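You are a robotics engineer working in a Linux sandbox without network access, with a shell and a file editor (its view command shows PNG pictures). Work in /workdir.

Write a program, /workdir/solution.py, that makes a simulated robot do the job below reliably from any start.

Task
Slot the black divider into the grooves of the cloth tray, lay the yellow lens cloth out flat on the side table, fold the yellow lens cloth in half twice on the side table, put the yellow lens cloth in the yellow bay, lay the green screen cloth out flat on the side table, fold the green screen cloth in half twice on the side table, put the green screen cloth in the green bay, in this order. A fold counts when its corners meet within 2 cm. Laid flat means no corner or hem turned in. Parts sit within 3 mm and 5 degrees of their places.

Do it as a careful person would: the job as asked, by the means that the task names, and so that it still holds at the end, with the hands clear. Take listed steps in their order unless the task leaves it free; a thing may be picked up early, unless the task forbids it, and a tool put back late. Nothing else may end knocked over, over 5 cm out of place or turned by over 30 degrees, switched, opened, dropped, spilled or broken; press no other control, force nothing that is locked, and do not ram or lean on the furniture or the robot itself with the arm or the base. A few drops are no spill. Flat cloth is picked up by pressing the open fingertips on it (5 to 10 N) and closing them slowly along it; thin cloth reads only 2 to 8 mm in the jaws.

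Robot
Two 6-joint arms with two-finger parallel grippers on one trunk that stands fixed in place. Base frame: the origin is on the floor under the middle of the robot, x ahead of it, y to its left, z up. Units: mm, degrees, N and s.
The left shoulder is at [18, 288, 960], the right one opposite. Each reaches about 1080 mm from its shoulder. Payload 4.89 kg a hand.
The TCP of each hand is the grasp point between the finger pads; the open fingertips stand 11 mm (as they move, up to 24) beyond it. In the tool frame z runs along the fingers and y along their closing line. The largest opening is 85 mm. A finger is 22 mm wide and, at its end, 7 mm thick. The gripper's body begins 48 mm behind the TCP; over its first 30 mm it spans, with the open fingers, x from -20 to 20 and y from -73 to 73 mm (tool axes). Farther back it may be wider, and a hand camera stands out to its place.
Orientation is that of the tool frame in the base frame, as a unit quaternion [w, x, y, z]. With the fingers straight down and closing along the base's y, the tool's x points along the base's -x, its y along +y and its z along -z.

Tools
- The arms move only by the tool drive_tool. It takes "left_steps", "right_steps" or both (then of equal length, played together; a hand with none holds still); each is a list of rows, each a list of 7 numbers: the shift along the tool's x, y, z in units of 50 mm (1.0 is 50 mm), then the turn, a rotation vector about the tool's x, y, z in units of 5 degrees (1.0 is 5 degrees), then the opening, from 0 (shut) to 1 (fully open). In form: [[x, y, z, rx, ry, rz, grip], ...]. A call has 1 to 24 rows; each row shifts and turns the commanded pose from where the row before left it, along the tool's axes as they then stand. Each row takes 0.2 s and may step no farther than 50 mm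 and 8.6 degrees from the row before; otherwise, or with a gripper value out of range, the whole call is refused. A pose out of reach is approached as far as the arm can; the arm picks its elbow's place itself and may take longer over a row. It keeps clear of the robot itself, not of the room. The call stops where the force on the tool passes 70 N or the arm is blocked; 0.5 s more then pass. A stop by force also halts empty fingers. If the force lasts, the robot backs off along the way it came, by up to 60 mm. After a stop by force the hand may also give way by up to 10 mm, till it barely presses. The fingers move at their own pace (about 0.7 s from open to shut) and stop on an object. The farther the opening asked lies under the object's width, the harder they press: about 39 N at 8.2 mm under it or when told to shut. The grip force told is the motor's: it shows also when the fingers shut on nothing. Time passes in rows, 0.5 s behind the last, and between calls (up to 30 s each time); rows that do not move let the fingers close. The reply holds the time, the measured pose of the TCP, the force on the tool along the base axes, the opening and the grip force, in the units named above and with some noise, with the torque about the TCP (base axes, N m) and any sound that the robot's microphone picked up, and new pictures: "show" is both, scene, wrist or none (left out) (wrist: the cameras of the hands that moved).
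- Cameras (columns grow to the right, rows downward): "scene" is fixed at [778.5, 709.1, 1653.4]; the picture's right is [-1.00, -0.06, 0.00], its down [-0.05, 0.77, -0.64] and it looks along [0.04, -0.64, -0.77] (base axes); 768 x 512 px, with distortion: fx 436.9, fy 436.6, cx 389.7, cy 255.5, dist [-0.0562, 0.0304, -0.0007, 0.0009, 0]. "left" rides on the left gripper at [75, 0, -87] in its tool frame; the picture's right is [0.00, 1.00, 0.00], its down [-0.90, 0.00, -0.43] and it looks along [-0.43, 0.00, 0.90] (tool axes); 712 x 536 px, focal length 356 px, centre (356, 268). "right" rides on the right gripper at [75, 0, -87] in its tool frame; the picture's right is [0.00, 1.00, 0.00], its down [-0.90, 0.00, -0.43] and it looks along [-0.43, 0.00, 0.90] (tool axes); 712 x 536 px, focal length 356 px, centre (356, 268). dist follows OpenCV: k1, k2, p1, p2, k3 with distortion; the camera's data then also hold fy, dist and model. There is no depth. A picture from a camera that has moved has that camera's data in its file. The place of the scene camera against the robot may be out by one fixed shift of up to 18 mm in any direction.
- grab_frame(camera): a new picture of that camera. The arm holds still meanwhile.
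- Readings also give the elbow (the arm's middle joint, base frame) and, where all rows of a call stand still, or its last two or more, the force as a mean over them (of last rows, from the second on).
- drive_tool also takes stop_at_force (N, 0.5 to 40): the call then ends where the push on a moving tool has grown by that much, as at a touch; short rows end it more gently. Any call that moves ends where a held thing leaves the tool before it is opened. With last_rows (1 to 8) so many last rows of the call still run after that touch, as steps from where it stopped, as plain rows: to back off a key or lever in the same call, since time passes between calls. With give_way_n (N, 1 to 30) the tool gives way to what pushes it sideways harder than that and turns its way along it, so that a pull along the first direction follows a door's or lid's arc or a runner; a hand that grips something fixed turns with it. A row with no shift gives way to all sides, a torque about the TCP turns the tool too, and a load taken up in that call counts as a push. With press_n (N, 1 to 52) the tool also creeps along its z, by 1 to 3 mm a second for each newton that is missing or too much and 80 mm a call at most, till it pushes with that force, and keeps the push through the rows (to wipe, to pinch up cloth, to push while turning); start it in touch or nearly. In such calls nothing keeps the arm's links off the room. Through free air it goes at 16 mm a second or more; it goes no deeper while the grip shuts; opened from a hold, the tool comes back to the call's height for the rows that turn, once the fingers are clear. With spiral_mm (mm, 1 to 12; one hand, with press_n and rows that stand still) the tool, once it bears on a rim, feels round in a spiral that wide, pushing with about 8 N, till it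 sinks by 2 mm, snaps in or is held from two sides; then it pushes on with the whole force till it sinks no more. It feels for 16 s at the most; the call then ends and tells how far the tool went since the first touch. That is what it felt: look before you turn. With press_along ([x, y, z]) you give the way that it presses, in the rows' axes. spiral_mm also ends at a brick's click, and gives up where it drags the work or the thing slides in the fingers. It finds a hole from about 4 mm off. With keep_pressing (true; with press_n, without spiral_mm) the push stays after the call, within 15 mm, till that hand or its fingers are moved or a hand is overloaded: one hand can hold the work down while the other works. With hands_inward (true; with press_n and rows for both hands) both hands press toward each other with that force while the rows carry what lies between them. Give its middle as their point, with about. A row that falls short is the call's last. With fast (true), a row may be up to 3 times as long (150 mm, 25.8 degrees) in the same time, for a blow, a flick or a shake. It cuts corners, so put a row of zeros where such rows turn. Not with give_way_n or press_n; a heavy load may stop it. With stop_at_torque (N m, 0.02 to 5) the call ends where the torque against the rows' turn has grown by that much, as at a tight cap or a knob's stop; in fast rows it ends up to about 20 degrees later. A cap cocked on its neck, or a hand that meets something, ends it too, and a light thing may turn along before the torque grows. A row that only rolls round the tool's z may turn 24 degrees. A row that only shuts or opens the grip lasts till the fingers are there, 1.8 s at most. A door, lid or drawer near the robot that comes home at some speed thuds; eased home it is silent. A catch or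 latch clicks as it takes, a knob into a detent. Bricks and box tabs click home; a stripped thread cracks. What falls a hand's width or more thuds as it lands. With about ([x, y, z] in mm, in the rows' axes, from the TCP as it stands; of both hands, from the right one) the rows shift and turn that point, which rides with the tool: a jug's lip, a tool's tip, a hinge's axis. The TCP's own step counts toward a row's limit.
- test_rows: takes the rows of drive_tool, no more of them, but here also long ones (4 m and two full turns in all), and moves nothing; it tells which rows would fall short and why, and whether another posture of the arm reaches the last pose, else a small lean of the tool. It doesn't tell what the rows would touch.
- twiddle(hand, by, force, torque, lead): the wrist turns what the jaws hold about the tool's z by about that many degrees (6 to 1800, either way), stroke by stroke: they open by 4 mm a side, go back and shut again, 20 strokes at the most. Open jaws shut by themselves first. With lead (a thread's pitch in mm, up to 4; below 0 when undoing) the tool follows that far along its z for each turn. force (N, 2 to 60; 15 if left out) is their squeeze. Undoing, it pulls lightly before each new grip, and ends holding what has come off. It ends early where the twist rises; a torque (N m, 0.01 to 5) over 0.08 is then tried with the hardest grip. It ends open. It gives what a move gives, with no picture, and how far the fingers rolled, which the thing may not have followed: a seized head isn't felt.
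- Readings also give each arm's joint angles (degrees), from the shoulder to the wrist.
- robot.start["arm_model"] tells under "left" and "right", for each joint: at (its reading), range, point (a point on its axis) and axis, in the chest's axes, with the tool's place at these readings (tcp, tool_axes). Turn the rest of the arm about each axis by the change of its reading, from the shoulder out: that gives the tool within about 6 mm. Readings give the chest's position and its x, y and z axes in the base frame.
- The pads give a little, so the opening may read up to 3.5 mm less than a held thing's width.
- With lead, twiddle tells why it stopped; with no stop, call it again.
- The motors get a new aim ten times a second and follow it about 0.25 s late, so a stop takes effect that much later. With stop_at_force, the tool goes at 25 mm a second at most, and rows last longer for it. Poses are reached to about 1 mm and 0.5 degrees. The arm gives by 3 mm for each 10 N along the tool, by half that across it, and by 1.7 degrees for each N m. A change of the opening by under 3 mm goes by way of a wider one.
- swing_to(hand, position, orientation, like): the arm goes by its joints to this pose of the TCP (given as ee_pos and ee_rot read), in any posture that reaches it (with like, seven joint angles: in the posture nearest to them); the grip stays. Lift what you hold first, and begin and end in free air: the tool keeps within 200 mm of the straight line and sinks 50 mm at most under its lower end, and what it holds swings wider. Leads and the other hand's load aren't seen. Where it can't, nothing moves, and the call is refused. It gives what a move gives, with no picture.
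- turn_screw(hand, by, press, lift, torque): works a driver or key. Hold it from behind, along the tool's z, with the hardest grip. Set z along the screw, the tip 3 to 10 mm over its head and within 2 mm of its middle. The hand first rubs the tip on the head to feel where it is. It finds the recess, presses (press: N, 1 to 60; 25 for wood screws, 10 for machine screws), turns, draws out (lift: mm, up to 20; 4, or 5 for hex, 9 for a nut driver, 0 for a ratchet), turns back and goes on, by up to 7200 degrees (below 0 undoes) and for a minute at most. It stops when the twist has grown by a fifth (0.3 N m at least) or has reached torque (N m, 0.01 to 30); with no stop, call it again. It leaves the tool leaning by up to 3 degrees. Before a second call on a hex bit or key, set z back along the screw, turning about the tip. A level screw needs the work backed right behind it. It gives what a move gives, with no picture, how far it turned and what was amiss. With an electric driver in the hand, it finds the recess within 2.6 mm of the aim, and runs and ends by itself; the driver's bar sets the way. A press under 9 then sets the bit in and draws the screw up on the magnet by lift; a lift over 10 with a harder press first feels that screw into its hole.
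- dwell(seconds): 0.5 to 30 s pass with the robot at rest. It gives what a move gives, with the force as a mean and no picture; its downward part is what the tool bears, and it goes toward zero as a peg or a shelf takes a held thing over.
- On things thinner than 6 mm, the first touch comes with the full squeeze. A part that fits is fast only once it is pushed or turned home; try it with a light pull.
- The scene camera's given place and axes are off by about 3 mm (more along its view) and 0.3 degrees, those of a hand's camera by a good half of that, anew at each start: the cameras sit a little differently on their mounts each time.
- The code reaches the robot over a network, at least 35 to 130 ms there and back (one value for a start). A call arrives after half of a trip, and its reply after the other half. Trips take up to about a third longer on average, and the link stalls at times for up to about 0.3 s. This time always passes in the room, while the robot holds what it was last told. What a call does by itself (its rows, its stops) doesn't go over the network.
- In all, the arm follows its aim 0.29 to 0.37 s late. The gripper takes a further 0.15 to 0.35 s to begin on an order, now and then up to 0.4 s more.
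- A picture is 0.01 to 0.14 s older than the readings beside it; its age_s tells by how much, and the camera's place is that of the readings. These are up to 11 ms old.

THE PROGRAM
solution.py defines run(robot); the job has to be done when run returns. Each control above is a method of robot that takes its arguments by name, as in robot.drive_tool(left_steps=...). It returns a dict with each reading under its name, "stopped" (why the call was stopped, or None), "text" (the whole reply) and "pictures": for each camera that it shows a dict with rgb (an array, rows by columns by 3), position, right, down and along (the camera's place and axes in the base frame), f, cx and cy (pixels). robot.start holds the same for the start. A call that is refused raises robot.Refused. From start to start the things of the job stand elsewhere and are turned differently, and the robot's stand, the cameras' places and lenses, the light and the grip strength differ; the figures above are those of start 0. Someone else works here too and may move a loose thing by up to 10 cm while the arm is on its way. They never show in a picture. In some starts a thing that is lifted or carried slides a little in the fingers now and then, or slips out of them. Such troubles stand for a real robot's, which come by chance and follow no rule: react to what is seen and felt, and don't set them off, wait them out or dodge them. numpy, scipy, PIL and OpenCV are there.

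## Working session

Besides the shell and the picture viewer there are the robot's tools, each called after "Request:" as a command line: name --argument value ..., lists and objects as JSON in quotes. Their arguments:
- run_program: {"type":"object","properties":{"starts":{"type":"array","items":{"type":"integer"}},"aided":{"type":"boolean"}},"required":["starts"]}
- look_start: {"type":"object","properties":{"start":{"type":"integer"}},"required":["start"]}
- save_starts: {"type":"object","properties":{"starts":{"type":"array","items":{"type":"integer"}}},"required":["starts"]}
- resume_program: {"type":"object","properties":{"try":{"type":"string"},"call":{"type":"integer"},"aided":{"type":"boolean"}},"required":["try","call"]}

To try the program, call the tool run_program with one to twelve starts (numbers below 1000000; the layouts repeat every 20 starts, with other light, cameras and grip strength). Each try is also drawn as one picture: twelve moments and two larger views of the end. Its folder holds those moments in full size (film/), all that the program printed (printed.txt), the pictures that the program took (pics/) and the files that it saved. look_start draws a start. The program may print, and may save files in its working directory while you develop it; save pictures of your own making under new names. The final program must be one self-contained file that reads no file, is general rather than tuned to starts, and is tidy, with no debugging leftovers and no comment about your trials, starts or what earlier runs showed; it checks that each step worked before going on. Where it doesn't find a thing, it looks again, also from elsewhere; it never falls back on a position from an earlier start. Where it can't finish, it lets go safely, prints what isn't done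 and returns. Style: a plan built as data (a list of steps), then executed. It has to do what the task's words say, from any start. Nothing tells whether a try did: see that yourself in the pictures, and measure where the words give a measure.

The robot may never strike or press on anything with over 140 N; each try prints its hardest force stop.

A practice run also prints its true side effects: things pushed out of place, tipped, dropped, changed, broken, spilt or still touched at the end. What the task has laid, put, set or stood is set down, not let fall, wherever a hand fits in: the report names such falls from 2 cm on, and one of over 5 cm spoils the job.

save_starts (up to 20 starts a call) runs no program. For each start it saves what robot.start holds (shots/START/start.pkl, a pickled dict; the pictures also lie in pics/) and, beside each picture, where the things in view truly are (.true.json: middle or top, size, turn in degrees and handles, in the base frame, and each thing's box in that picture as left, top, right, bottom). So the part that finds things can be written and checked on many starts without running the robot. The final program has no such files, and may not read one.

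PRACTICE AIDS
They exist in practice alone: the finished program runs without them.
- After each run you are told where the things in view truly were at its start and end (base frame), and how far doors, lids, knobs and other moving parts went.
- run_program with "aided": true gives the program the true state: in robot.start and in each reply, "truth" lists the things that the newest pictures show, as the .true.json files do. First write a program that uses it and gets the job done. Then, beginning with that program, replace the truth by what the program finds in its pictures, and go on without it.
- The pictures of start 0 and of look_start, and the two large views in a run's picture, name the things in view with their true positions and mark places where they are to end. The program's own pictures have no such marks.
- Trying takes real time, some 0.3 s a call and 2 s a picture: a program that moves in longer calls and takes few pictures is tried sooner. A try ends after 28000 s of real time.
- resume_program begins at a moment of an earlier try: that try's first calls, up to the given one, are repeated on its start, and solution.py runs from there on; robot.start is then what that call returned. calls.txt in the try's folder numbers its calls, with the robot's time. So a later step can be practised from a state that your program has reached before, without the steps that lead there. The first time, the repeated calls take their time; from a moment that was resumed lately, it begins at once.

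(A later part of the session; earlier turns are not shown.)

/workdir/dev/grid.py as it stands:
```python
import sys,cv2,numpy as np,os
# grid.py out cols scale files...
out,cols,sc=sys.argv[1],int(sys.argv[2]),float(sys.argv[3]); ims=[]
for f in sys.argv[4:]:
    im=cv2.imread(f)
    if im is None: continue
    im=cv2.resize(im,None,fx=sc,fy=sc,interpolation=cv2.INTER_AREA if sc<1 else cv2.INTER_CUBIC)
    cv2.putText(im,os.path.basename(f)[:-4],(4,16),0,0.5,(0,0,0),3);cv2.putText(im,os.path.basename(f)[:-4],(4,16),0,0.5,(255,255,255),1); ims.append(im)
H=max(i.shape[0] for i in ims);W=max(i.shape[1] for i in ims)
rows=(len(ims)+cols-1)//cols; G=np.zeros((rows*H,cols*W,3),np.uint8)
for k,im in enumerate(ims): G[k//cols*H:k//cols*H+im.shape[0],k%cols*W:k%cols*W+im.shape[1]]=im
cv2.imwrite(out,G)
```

Request:
run_program --starts '[1,21,42,62]' --aided true

```text
start 1: the program ran to its end; ended at 79 s after 34 calls; force stops 0; side effects: none; picture: runs/006_start1/film.png
truly, at the start (base frame, mm): black divider middle [661.0, -270.0, 767.0], turned -90.0 degrees; yellow lens cloth middle [875.0, 17.0, 759.0]; side table top [860.0, -35.0, 740.0], turned 0.0 degrees; yellow bay top [734.0, -455.0, 744.0], turned -90.0 degrees; green screen cloth middle [827.0, -300.0, 757.0]; green bay top [905.0, -455.0, 744.0], turned -90.0 degrees; divider stand middle [661.0, -269.0, 747.0], turned -90.0 degrees; cloth tray middle [820.0, -455.0, 760.0], turned -90.0 degrees
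truly, at the end (base frame, mm): black divider middle [664.0, -270.0, 767.0], turned -90.0 degrees; yellow lens cloth middle [773.0, -46.0, 744.0]; side table top [860.0, -35.0, 740.0], turned 0.0 degrees; yellow bay top [734.0, -455.0, 744.0], turned -90.0 degrees; green screen cloth middle [828.0, -299.0, 757.0]; green bay top [905.0, -455.0, 744.0], turned -90.0 degrees; divider stand middle [661.0, -269.0, 747.0], turned -90.0 degrees; microfibre cloth middle [861.0, 271.0, 743.0]; new carbon filter middle [981.0, -136.0, 745.0], turned 20.0 degrees; cloth tray middle [820.0, -455.0, 760.0], turned -90.0 degrees
, 771] e2 F[0.3, -2.4, -0.3] g1.5 R[22] [822, -222, 770] e2 F[0.5, 2.4, -0.2] g8.6
#15 drive 4.6s clk 48.0 R[1] [822, -222, 770] e2 F[0.9, 0.7, -0.4] g30.5
#16 drive 4.1s clk 49.3 R[3] [820, -223, 840] e1 F[0.2, 0.9, -1.3] g30.5
#17 drive 8.6s clk 52.5 R[12] [701, -120, 1025] e1 F[0.7, -0.1, 0.1] g30.5
  view lay1 side 157 [([826.0, 91.0], 77, 62), ([815.0, -229.0], 80, 60), ([840.0, -198.0], 101, 101), ([691.0, -67.0], 114, 104)]
   T yellow lens cloth [798.0, -63.0, 746.0] [[832.0, 98.0, 742.0], [820.0, 98.0, 746.0], [810.0, -229.0, 752.0], [810.0, -229.0, 752.0]] 764.0
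#18 drive 9.8s clk 56.5 R[14] [702, -66, 771] e1 F[0.0, -0.2, 0.4] g36.4
#19 drive 4.4s clk 57.9 R[4] [703, -66, 764] e7 F[-0.9, -1.4, 7.7] g37.0
#20 drive 12.2s clk 60.4 R[4] [703, -66, 766] e2 F[-0.1, -1.2, 7.0] g2.1
  yaws {'left': 89.99999999999999, 'right': 90.48624132083397} {'left': 90, 'right': 90}
#21 drive 15.1s clk 63.6 L[12] [681, 71, 1028] e2 F[-0.5, -0.6, 0.3] g1.5 R[12] [683, -132, 1027] e4 F[0.4, -0.3, -0.4] g2.1
#22 drive 6.0s clk 65.1 L[24] [680, 75, 1029] e54 F[-0.4, -1.5, 0.1] g1.5 R[24] [681, -136, 1026] e53 F[0.1, 2.3, 0.0] g2.1 STOP stopped in row 5 (left hand): the force on the tool changed by as much as was asked; the c
  taut at 210.9978732427763
#23 drive 5.6s clk 67.0 L[6] [592, 73, 1030] e3 F[-0.6, -1.8, -0.6] g1.5 R[6] [591, -135, 1027] e3 F[-0.4, 0.6, -0.1] g2.1
#24 drive 18.6s clk 72.6 L[24] [861, 74, 771] e2 F[-0.8, -1.2, 0.5] g1.5 R[24] [859, -133, 768] e2 F[-0.1, 1.5, -0.5] g2.1
#25 drive 4.8s clk 74.1 L[1] [860, 74, 771] e1 F[0.0, 0.1, 0.1] g29.6 R[1] [858, -133, 768] e3 F[-0.5, -0.4, 0.6] g30.0
#26 drive 2.6s clk 75.4 L[3] [862, 75, 840] e2 F[0.5, -0.1, -0.7] g29.6 R[3] [859, -132, 836] e4 F[-0.1, -0.6, 0.0] g30.0
#27 drive 2.5s clk 78.5 L[12] [692, 120, 1043] e2 F[-0.3, 0.4, -0.3] g29.6 R[12] [688, -179, 1043] e2 F[0.4, -0.9, -0.8] g30.0
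  view lay2 side 222 [([656.0, -174.0], 109, 96), ([664.0, 69.0], 106, 101), ([840.0, 52.0], 110, 109), ([881.0, 5.0], 113, 125), ([866.0, 28.0], 124, 139)]
   T yellow lens cloth [773.0, -46.0, 744.0] [[890.0, 65.0, 748.0], [664.0, 73.0, 741.0], [654.0, -175.0, 745.0], [863.0, -158.0, 741.0]] 761.0
  view lay2 side 226 [([894.0, 74.0], 84, 71), ([880.0, -117.0], 88, 75), ([656.0, -172.0], 107, 96), ([665.0, 72.0], 116, 101), ([871.0, -80.0], 120, 140)]
   T yellow lens cloth [773.0, -46.0, 744.0] [[890.0, 65.0, 748.0], [664.0, 73.0, 741.0], [654.0, -175.0, 745.0], [863.0, -158.0, 741.0]] 761.0
real 254.2217288017273

start 21: the program crashed; ended at 45 s after 16 calls; force stops 0; side effects: none; picture: runs/006_start21/film.png
truly, at the start (base frame, mm): black divider middle [661.0, -270.0, 767.0], turned -90.0 degrees; yellow lens cloth middle [875.0, 17.0, 759.0]; side table top [860.0, -35.0, 740.0], turned 0.0 degrees; yellow bay top [734.0, -455.0, 744.0], turned -90.0 degrees; green screen cloth middle [827.0, -300.0, 757.0]; green bay top [905.0, -455.0, 744.0], turned -90.0 degrees; divider stand middle [661.0, -269.0, 747.0], turned -90.0 degrees; cloth tray middle [820.0, -455.0, 760.0], turned -90.0 degrees; microfibre cloth middle [861.0, 271.0, 743.0]
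truly, at the end (base frame, mm): black divider middle [661.0, -270.0, 767.0], turned -90.0 degrees; yellow lens cloth middle [863.0, 377.0, 766.0]; side table top [860.0, -35.0, 740.0], turned 0.0 degrees; yellow bay top [734.0, -455.0, 744.0], turned -90.0 degrees; green screen cloth middle [828.0, -295.0, 755.0]; green bay top [905.0, -455.0, 744.0], turned -90.0 degrees; divider stand middle [661.0, -269.0, 747.0], turned -90.0 degrees; cloth tray middle [820.0, -455.0, 760.0], turned -90.0 degrees; new carbon filter middle [981.0, -136.0, 745.0], turned 20.0 degrees; microfibre cloth middle [861.0, 271.0, 743.0]
#1 drive 2.6s clk 2.8 L[10] [869, 22, 876] e3 F[0.4, -0.4, 0.0] g85.1
#2 drive 2.6s clk 4.4 L[4] [869, 18, 776] e3 F[-0.2, -0.1, -0.5] g85.1
#3 drive 9.5s clk 7.0 L[1] [869, 18, 776] e3 F[0.1, -0.2, 1.2] g5.9
#4 drive 22.7s clk 11.7 L[19] [850, 382, 815] e2 F[0.1, -0.7, -0.6] g5.4
#5 drive 6.5s clk 13.7 L[1] [850, 382, 814] e2 F[0.1, 0.2, 0.5] g84.9
#6 drive 2.5s clk 15.8 L[7] [702, 303, 1025] e4 F[-0.6, 0.5, -0.1] g84.9
#7 drive 2.9s clk 18.8 R[11] [773, -263, 771] e1 F[-0.8, -1.2, -0.6] g36.0
#8 drive 4.4s clk 20.4 R[4] [774, -263, 765] e5 F[-0.7, -0.3, 9.9] g36.3
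#9 drive 21.3s clk 27.5 R[4] [774, -263, 767] e2 F[1.3, 0.2, 6.1] g8.1
#10 drive 3.0s clk 28.8 R[23] [774, -263, 800] e490 F[1.8, -1.6, -2.0] g0.0 STOP stopped in row 4 (right hand): the held thing left the tool; the commanded pose is now the
   T green screen cloth [828.0, -295.0, 755.0] [[917.0, -234.0, 741.0], [764.0, -253.0, 744.0], [736.0, -353.0, 754.0], [918.0, -322.0, 758.0]] 784.0
   T green bay None None None
#11 drive 4.2s clk 34.5 R[24] [756, -13, 1045] e5 F[-0.3, 0.1, -0.1] g0.0
#12 drive 4.9s clk 40.1 R[24] [759, -188, 942] e2 F[0.1, 0.3, -0.4] g0.0
#13 drive 3.3s clk 43.1 R[11] [759, -308, 834] e2 F[0.0, -0.7, 0.4] g0.0
#14 drive 1.7s clk 45.0 L[6] [723, 84, 996] e5 F[0.4, 0.1, 0.1] g84.9
  view drag side 99 [([928.0, -345.0], 72, 68), ([754.0, -269.0], 86, 60), ([912.0, -238.0], 105, 95), ([853.0, -239.0], 81, 125), ([767.0, -259.0], 141, 109)]
   T green screen cloth [828.0, -295.0, 755.0] [[917.0, -234.0, 741.0], [764.0, -253.0, 744.0], [736.0, -353.0, 754.0], [918.0, -322.0, 758.0]] 784.0
Traceback (most recent call last):
  File "solution.py", line 281, in run
    pinch(arms,{o:(b[j],n,yaw_for(n,-SIDE[o]*90))})
    ~~~~~^^^^^^^^^^^^^^^^^^^^^^^^^^^^^^^^^^^^^^^^^^
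  File "solution.py", line 235, in pinch
    arms.move({h:p[0] for h,p in poses.items()},{h:p[1] for h,p in poses.items()},gaps={h:op for h in spots})
    ~~~~~~~~~^^^^^^^^^^^^^^^^^^^^^^^^^^^^^^^^^^^^^^^^^^^^^^^^^^^^^^^^^^^^^^^^^^^^^^^^^^^^^^^^^^^^^^^^^^^^^^^^
  File "solution.py", line 115, in move
    turns = {h: Rotation.from_matrix(at[h][1].T @ goal[h][1]).as_rotvec() for h in hands}
                                                  ~~~~~~~^^^
TypeError: 'NoneType' object is not subscriptable

start 42: the program ran to its end; ended at 104 s after 36 calls; force stops 0; side effects: none; picture: runs/006_start42/film.png
truly, at the start (base frame, mm): black divider middle [659.0, -268.0, 767.0], turned -87.0 degrees; yellow lens cloth middle [875.0, 17.0, 759.0]; side table top [860.0, -35.0, 740.0], turned 0.0 degrees; yellow bay top [734.0, -455.0, 744.0], turned -90.0 degrees; green screen cloth middle [827.0, -300.0, 757.0]; green bay top [905.0, -455.0, 744.0], turned -90.0 degrees; divider stand middle [659.0, -267.0, 747.0], turned -87.0 degrees; microfibre cloth middle [861.0, 271.0, 743.0]; cloth tray middle [820.0, -455.0, 760.0], turned -90.0 degrees
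truly, at the end (base frame, mm): black divider middle [662.0, -268.0, 767.0], turned -87.0 degrees; yellow lens cloth middle [689.0, -194.0, 759.0]; side table top [860.0, -35.0, 740.0], turned 0.0 degrees; yellow bay top [734.0, -455.0, 744.0], turned -90.0 degrees; green screen cloth middle [833.0, -299.0, 755.0]; green bay top [905.0, -455.0, 744.0], turned -90.0 degrees; divider stand middle [659.0, -267.0, 747.0], turned -87.0 degrees; microfibre cloth middle [861.0, 271.0, 743.0]; new carbon filter middle [981.0, -136.0, 745.0], turned 20.0 degrees; cloth tray middle [820.0, -455.0, 760.0], turned -90.0 degrees
 0.0, -0.2] g0.0 R[22] [819, -236, 773] e4 F[-0.1, -0.4, -0.2] g2.0
#16 drive 6.3s clk 63.6 R[1] [819, -236, 772] e4 F[-1.2, -0.1, -0.1] g29.7
#17 drive 3.2s clk 64.9 R[3] [819, -235, 843] e5 F[1.1, 0.2, -0.7] g29.9
#18 drive 3.4s clk 68.0 R[12] [699, -118, 1027] e4 F[-0.1, 0.4, 0.5] g29.5
  view lay1 side 156 [([846.0, -301.0], 92, 84), ([675.0, -322.0], 128, 109), ([673.0, -141.0], 109, 136), ([648.0, -133.0], 147, 114), ([831.0, -218.0], 135, 133)]
   T yellow lens cloth [701.0, -219.0, 768.0] [[647.0, -132.0, 748.0], [633.0, -284.0, 745.0], [822.0, -282.0, 779.0], [824.0, -214.0, 750.0]] 809.0
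#19 drive 4.7s clk 70.4 R[7] [652, -142, 774] e5 F[0.2, -0.3, 0.7] g35.7
#20 drive 6.2s clk 72.0 R[4] [652, -141, 770] e4 F[-0.5, 0.6, 2.8] g35.7
#21 drive 33.4s clk 79.9 R[4] [653, -142, 767] e4 F[-0.7, -0.9, 6.5] g0.2
  yaws {'left': 89.99999999999999, 'right': 18.642121420880358} {'left': 90, 'right': 90}
#22 drive 8.7s clk 83.3 L[13] [680, 73, 1033] e4 F[0.9, 0.4, 0.3] g0.0 R[13] [679, -134, 1026] e3 F[0.0, 0.4, -0.3] g0.2
#23 drive 5.2s clk 88.9 L[24] [679, 133, 1031] e3 F[0.0, -0.1, -0.1] g0.0 R[24] [679, -193, 1026] e3 F[1.3, -0.3, -0.6] g0.2
#24 drive 2.0s clk 90.2 L[3] [679, 141, 1031] e3 F[-0.5, 0.1, -0.7] g0.0 R[3] [679, -200, 1026] e4 F[0.2, 0.2, -0.4] g0.2
  taut at 337.5
#25 drive 1.9s clk 92.4 L[7] [588, 97, 1031] e3 F[0.9, 0.1, 0.4] g0.0 R[7] [589, -240, 1025] e4 F[0.3, 0.5, -0.4] g0.2
#26 drive 7.2s clk 98.0 L[24] [858, 94, 774] e4 F[-0.3, -0.1, 0.2] g0.0 R[24] [860, -240, 767] e3 F[-1.3, 0.4, 0.2] g0.2
#27 drive 5.6s clk 99.6 L[1] [858, 95, 773] e4 F[-0.1, -1.2, 0.5] g30.1 R[1] [860, -240, 768] e3 F[0.2, 0.3, -0.3] g30.0
#28 drive 2.6s clk 100.9 L[3] [859, 96, 842] e2 F[-0.3, 0.3, -0.5] g30.1 R[3] [858, -240, 838] e3 F[0.0, 0.0, 0.4] g30.0
#29 drive 2.3s clk 104.1 L[12] [690, 122, 1048] e4 F[-1.1, 0.0, -0.5] g30.1 R[12] [688, -182, 1042] e3 F[0.2, 0.5, 0.6] g30.0
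  view lay2 side 141 [([688.0, -268.0], 65, 78), ([809.0, -297.0], 100, 79), ([656.0, -129.0], 113, 100), ([630.0, -242.0], 131, 132)]
   T yellow lens cloth [689.0, -194.0, 759.0] [[631.0, -135.0, 753.0], [631.0, -246.0, 743.0], [798.0, -274.0, 770.0], [811.0, -205.0, 751.0]] 797.0
  view lay2 side 144 [([812.0, -281.0], 110, 94), ([614.0, -158.0], 98, 126), ([658.0, -131.0], 104, 120), ([818.0, -207.0], 130, 128)]
   T yellow lens cloth [689.0, -194.0, 759.0] [[631.0, -135.0, 753.0], [631.0, -246.0, 743.0], [798.0, -274.0, 770.0], [811.0, -205.0, 751.0]] 797.0
real 288.62799763679504

start 62: the program crashed; ended at 42 s after 15 calls; force stops 0; side effects: none; picture: runs/006_start62/film.png
truly, at the start (base frame, mm): black divider middle [659.0, -268.0, 767.0], turned -87.0 degrees; yellow lens cloth middle [875.0, 17.0, 759.0]; side table top [860.0, -35.0, 740.0], turned 0.0 degrees; yellow bay top [734.0, -455.0, 744.0], turned -90.0 degrees; green screen cloth middle [827.0, -300.0, 757.0]; green bay top [905.0, -455.0, 744.0], turned -90.0 degrees; cloth tray middle [820.0, -455.0, 760.0], turned -90.0 degrees; divider stand middle [659.0, -267.0, 747.0], turned -87.0 degrees
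truly, at the end (base frame, mm): black divider middle [659.0, -268.0, 767.0], turned -87.0 degrees; yellow lens cloth middle [865.0, 380.0, 764.0]; side table top [860.0, -35.0, 740.0], turned 0.0 degrees; yellow bay top [734.0, -455.0, 744.0], turned -90.0 degrees; green screen cloth middle [829.0, -297.0, 757.0]; green bay top [905.0, -455.0, 744.0], turned -90.0 degrees; divider stand middle [659.0, -267.0, 747.0], turned -87.0 degrees; cloth tray middle [820.0, -455.0, 760.0], turned -90.0 degrees; new carbon filter middle [981.0, -136.0, 745.0], turned 20.0 degrees; microfibre cloth middle [861.0, 271.0, 743.0]
#1 drive 2.1s clk 2.7 L[10] [868, 22, 875] e2 F[0.0, 0.0, 0.2] g85.2
#2 drive 2.5s clk 4.3 L[4] [870, 20, 774] e0 F[0.0, 0.5, -0.2] g85.2
#3 drive 18.0s clk 10.0 L[1] [870, 20, 775] e1 F[0.4, 0.4, 0.8] g6.9
#4 drive 22.9s clk 14.4 L[19] [850, 380, 813] e1 F[0.8, 0.2, 0.5] g4.5
#5 drive 6.0s clk 16.3 L[1] [850, 380, 813] e1 F[-0.1, -1.1, -0.5] g85.1
#6 drive 2.4s clk 18.4 L[7] [699, 300, 1026] e2 F[-0.5, 0.4, 0.2] g85.1
#7 drive 3.3s clk 21.7 R[13] [912, -244, 770] e1 F[0.1, -0.5, 0.5] g36.0
#8 drive 3.4s clk 23.2 R[4] [913, -244, 764] e6 F[-2.1, 0.7, 9.1] g36.0
#9 drive 7.9s clk 25.7 R[4] [913, -245, 766] e2 F[0.4, 0.3, 6.0] g0.0
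#10 drive 5.9s clk 31.2 R[24] [756, 68, 1158] e4 F[1.4, -0.8, -0.4] g0.0
   T green screen cloth [829.0, -297.0, 757.0] [[920.0, -224.0, 741.0], [772.0, -256.0, 756.0], [743.0, -356.0, 759.0], [925.0, -310.0, 752.0]] 797.0
   T green bay None None None
#11 drive 4.2s clk 36.8 R[24] [759, -187, 940] e5 F[0.0, 1.2, 0.4] g0.0
#12 drive 3.7s clk 39.7 R[11] [759, -309, 831] e3 F[-0.6, -0.2, -0.6] g0.0
#13 drive 2.0s clk 41.5 L[6] [718, 79, 995] e3 F[-0.5, 0.9, -0.5] g85.1
  view drag side 109 [([842.0, -229.0], 59, 70), ([773.0, -266.0], 67, 89), ([766.0, -283.0], 97, 86), ([917.0, -227.0], 119, 108), ([920.0, -349.0], 129, 103)]
   T green screen cloth [829.0, -297.0, 757.0] [[920.0, -224.0, 741.0], [772.0, -256.0, 756.0], [743.0, -356.0, 759.0], [925.0, -310.0, 752.0]] 797.0
Traceback (most recent call last):
  File "solution.py", line 281, in run
    pinch(arms,{o:(b[j],n,yaw_for(n,-SIDE[o]*90))})
    ~~~~~^^^^^^^^^^^^^^^^^^^^^^^^^^^^^^^^^^^^^^^^^^
  File "solution.py", line 235, in pinch
    arms.move({h:p[0] for h,p in poses.items()},{h:p[1] for h,p in poses.items()},gaps={h:op for h in spots})
    ~~~~~~~~~^^^^^^^^^^^^^^^^^^^^^^^^^^^^^^^^^^^^^^^^^^^^^^^^^^^^^^^^^^^^^^^^^^^^^^^^^^^^^^^^^^^^^^^^^^^^^^^^
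  File "solution.py", line 115, in move
    turns = {h: Rotation.from_matrix(at[h][1].T @ goal[h][1]).as_rotvec() for h in hands}
                                                  ~~~~~~~^^^
TypeError: 'NoneType' object is not subscriptable
```

```bash
cd /workdir; python3 dev/grid.py dev/g.png 4 0.65 runs/006_start1/d*.png; head -18 runs/006_start1/printed.txt | cut -c1-220;  head -20 runs/006_start42/printed.txt | cut -c1-220
```

```text
#1 drive 3.8s clk 2.9 L[11] [802, -32, 772] e2 F[0.0, 0.4, 0.9] g35.7
#2 drive 4.8s clk 4.4 L[4] [802, -32, 764] e6 F[-1.7, 0.9, 6.4] g35.9
#3 drive 9.3s clk 6.7 L[4] [802, -32, 766] e1 F[0.4, 1.3, 6.4] g1.5
#4 drive 12.5s clk 10.9 L[17] [756, -125, 1109] e4 F[0.8, -0.4, -0.4] g1.5
   T yellow lens cloth [753.0, -136.0, 921.0] [[768.0, -82.0, 851.0], [724.0, -98.0, 827.0], [739.0, -176.0, 859.0], [793.0, -197.0, 841.0]] 1088.0
   T yellow bay None None None
#5 drive 13.3s clk 16.5 L[24] [760, 125, 895] e4 F[0.3, -1.0, -0.9] g1.5
#6 drive 7.6s clk 18.6 L[7] [760, 202, 827] e7 F[0.1, 0.3, 0.2] g1.5
#7 drive 9.0s clk 21.0 R[8] [720, -141, 994] e1 F[0.6, 0.6, -0.4] g85.1
  view drag side 160 [([780.0, 222.0], 62, 64), ([756.0, -102.0], 110, 95), ([828.0, -21.0], 117, 115), ([682.0, 60.0], 133, 117), ([746.0, 208.0], 128, 126)]
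   T yellow lens cloth [748.0, 57.0, 756.0] [[770.0, 207.0, 794.0], [738.0, 202.0, 807.0], [756.0, -105.0, 741.0], [817.0, -38.0, 747.0]] 807.0
#8 drive 14.8s clk 25.9 R[19] [738, -68, 770] e2 F[0.0, -0.1, -0.7] g35.6
#9 drive 5.5s clk 27.4 R[4] [739, -68, 764] e7 F[-0.9, -0.3, 7.7] g36.0
#10 drive 8.9s clk 29.7 R[4] [739, -67, 765] e2 F[-0.6, -0.9, 8.2] g8.6
  yaws {'left': -0.11459152082900122, 'right': 129.0733098762568} {'left': 90, 'right': 90}
#11 drive 13.8s clk 33.8 L[16] [682, 69, 1032] e4 F[-0.1, 0.1, -0.2] g1.5 R[16] [680, -131, 1025] e4 F[-0.9, -0.3, 0.0] g8.6
#12 drive 17.2s clk 39.7 L[24] [680, 130, 1031] e2 F[0.7, -3.1, 0.8] g1.5 R[24] [680, -190, 1026] e3 F[0.3, 2.8, -0.6] g8.6 STOP stopped in row 24 (left hand): the force on the tool changed by as much as was asked; the 
  taut at 320.94208200234505
#1 drive 3.8s clk 2.8 L[10] [802, -33, 770] e1 F[0.2, -1.2, 0.3] g36.4
#2 drive 4.9s clk 4.4 L[4] [803, -32, 764] e6 F[-0.3, 0.8, 7.5] g37.2
#3 drive 18.0s clk 9.9 L[4] [803, -33, 766] e2 F[0.9, 0.1, 6.8] g1.7
#4 drive 11.5s clk 14.1 L[17] [756, -125, 1110] e3 F[-0.2, 0.4, 0.4] g1.7
   T yellow lens cloth [748.0, -137.0, 906.0] [[722.0, -107.0, 842.0], [683.0, -149.0, 820.0], [768.0, -187.0, 842.0], [799.0, -124.0, 803.0]] 1086.0
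   T yellow bay None None None
#5 drive 11.7s clk 19.8 L[24] [760, 127, 895] e5 F[0.8, 0.1, -0.7] g1.7
#6 drive 7.4s clk 22.0 L[7] [760, 201, 829] e5 F[-0.4, 0.4, 0.4] g1.7
#7 drive 8.2s clk 25.4 R[9] [720, -142, 992] e3 F[0.4, -0.6, -0.4] g85.2
  view drag side 164 [([772.0, 217.0], 85, 81), ([834.0, -19.0], 102, 88), ([747.0, -94.0], 120, 94), ([728.0, 198.0], 127, 128)]
   T yellow lens cloth [749.0, 47.0, 752.0] [[750.0, 201.0, 806.0], [725.0, 183.0, 774.0], [729.0, -90.0, 741.0], [825.0, -26.0, 756.0]] 806.0
#8 drive 12.5s clk 30.7 R[21] [722, -62, 771] e2 F[0.6, 0.0, 0.4] g35.8
#9 drive 4.8s clk 32.3 R[4] [723, -61, 764] e6 F[-0.8, 1.0, 8.6] g36.4
#10 drive 26.7s clk 39.6 R[4] [722, -62, 766] e2 F[-2.3, 0.2, 6.7] g7.0
  yaws {'left': -0.0, 'right': 145.30563003492415} {'left': 90, 'right': 90}
#11 drive 10.2s clk 42.9 L[16] [712, 124, 959] e92 F[0.4, -0.6, -0.5] g0.0 R[16] [697, -108, 960] e75 F[0.2, -0.4, 0.6] g2.0 STOP stopped in row 14 (left hand): the held thing left the tool; the commanded pose is now the
#12 drive 14.9s clk 49.4 L[24] [695, 132, 996] e2 F[-0.5, -0.2, -0.4] g0.0 R[24] [688, -152, 996] e2 F[0.6, -0.4, -0.4] g2.0
#13 drive 16.9s clk 54.7 L[23] [681, 140, 1032] e3 F[0.1, -0.1, -0.1] g0.0 R[23] [680, -197, 1031] e2 F[0.1, 0.4, 0.5] g2.0
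  taut at 337.5
#14 drive 6.5s clk 56.9 L[7] [591, 96, 1032] e3 F[0.3, -0.1, -0.2] g0.0 R[7] [590, -236, 1030] e3 F[-1.2, -0.7, -0.4] g2.0
```

View /workdir/dev/g.png

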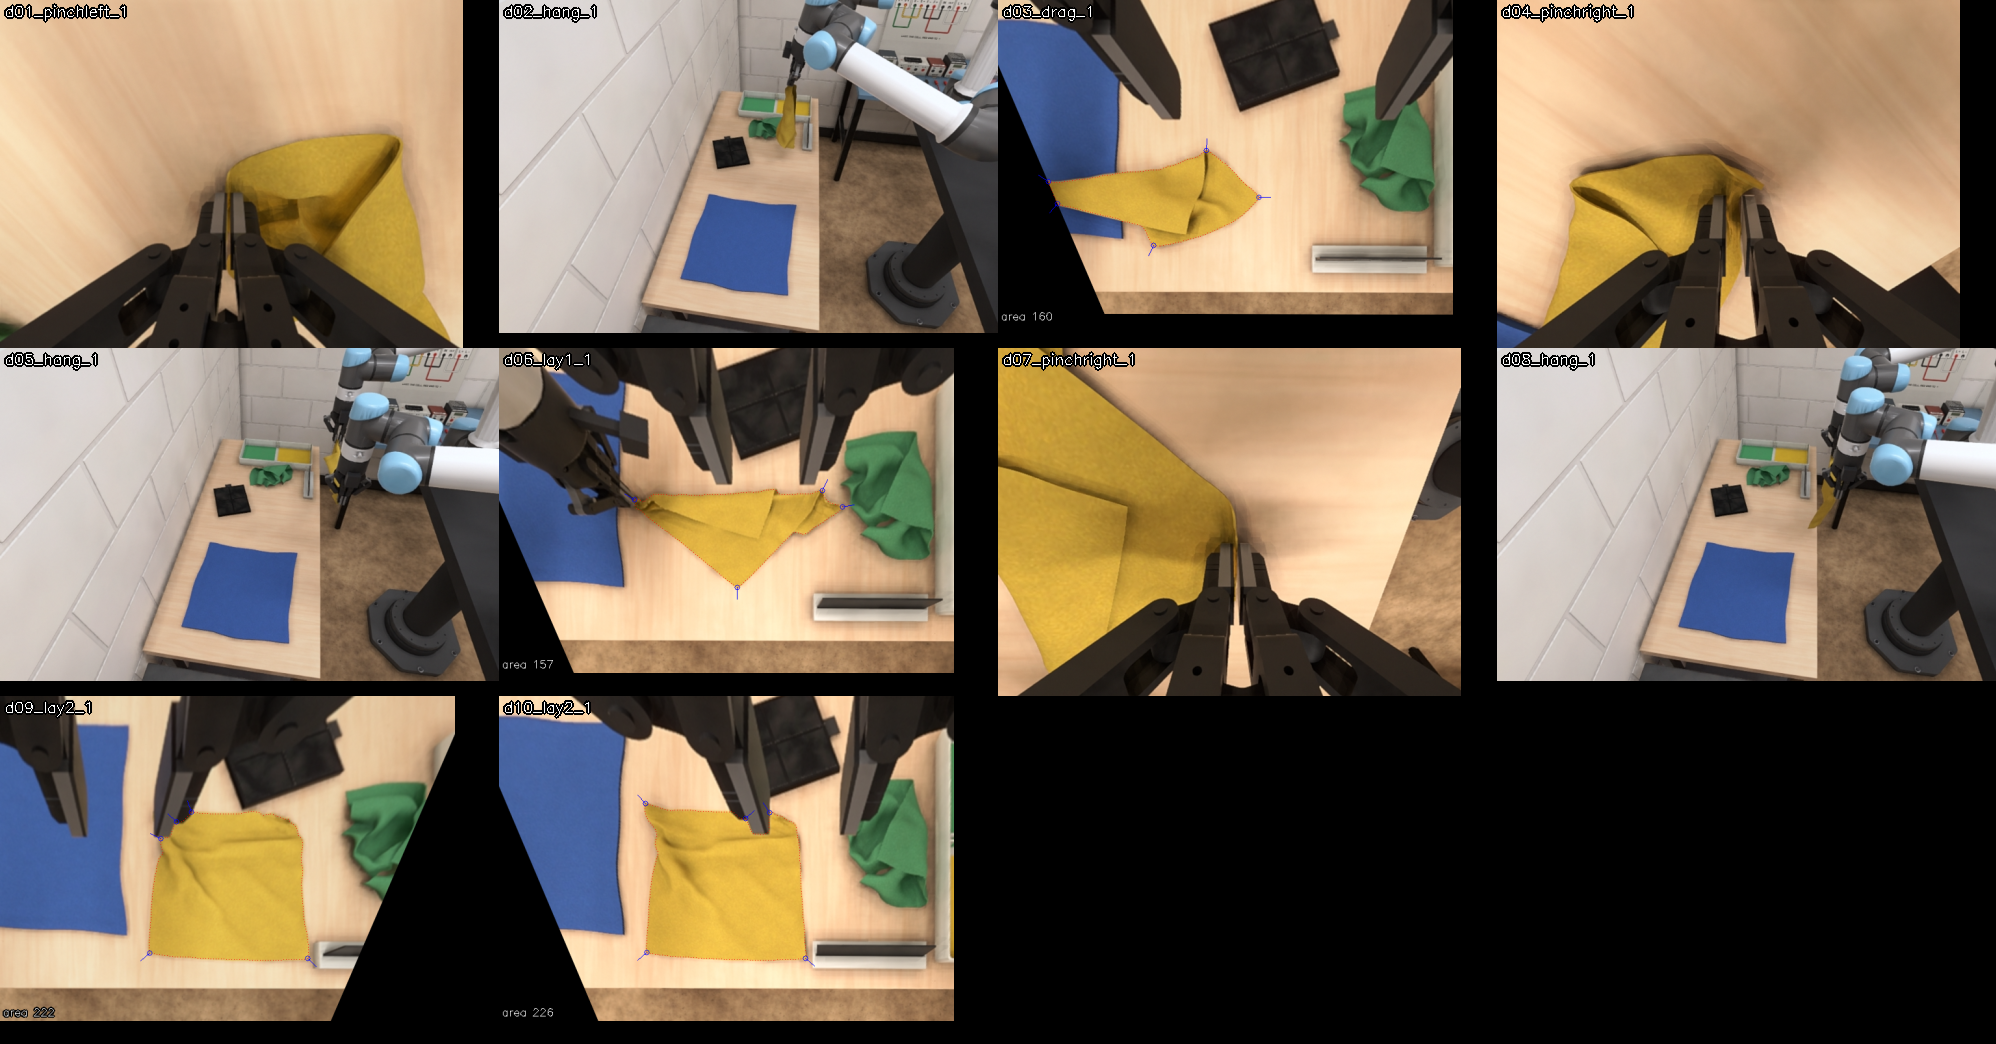

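```bash
cd /workdir; python3 dev/grid.py dev/g.png 4 0.65 runs/006_start42/d0[1-46]*.png runs/006_start21/d01*.png runs/006_start62/d01*.png runs/006_start62/d03*.png; sed -n 19,22p runs/006_start1/printed.txt | cut -c1-200
```

```text
#13 drive 5.0s clk 41.6 L[6] [591, 96, 1028] e2 F[0.4, -1.5, -0.6] g1.5 R[6] [591, -222, 1029] e1 F[0.4, 1.9, 0.1] g8.6
#14 drive 15.7s clk 46.8 L[22] [820, 96, 771] e2 F[0.3, -2.4, -0.3] g1.5 R[22] [822, -222, 770] e2 F[0.5, 2.4, -0.2] g8.6
#15 drive 4.6s clk 48.0 R[1] [822, -222, 770] e2 F[0.9, 0.7, -0.4] g30.5
#16 drive 4.1s clk 49.3 R[3] [820, -223, 840] e1 F[0.2, 0.9, -1.3] g30.5
```

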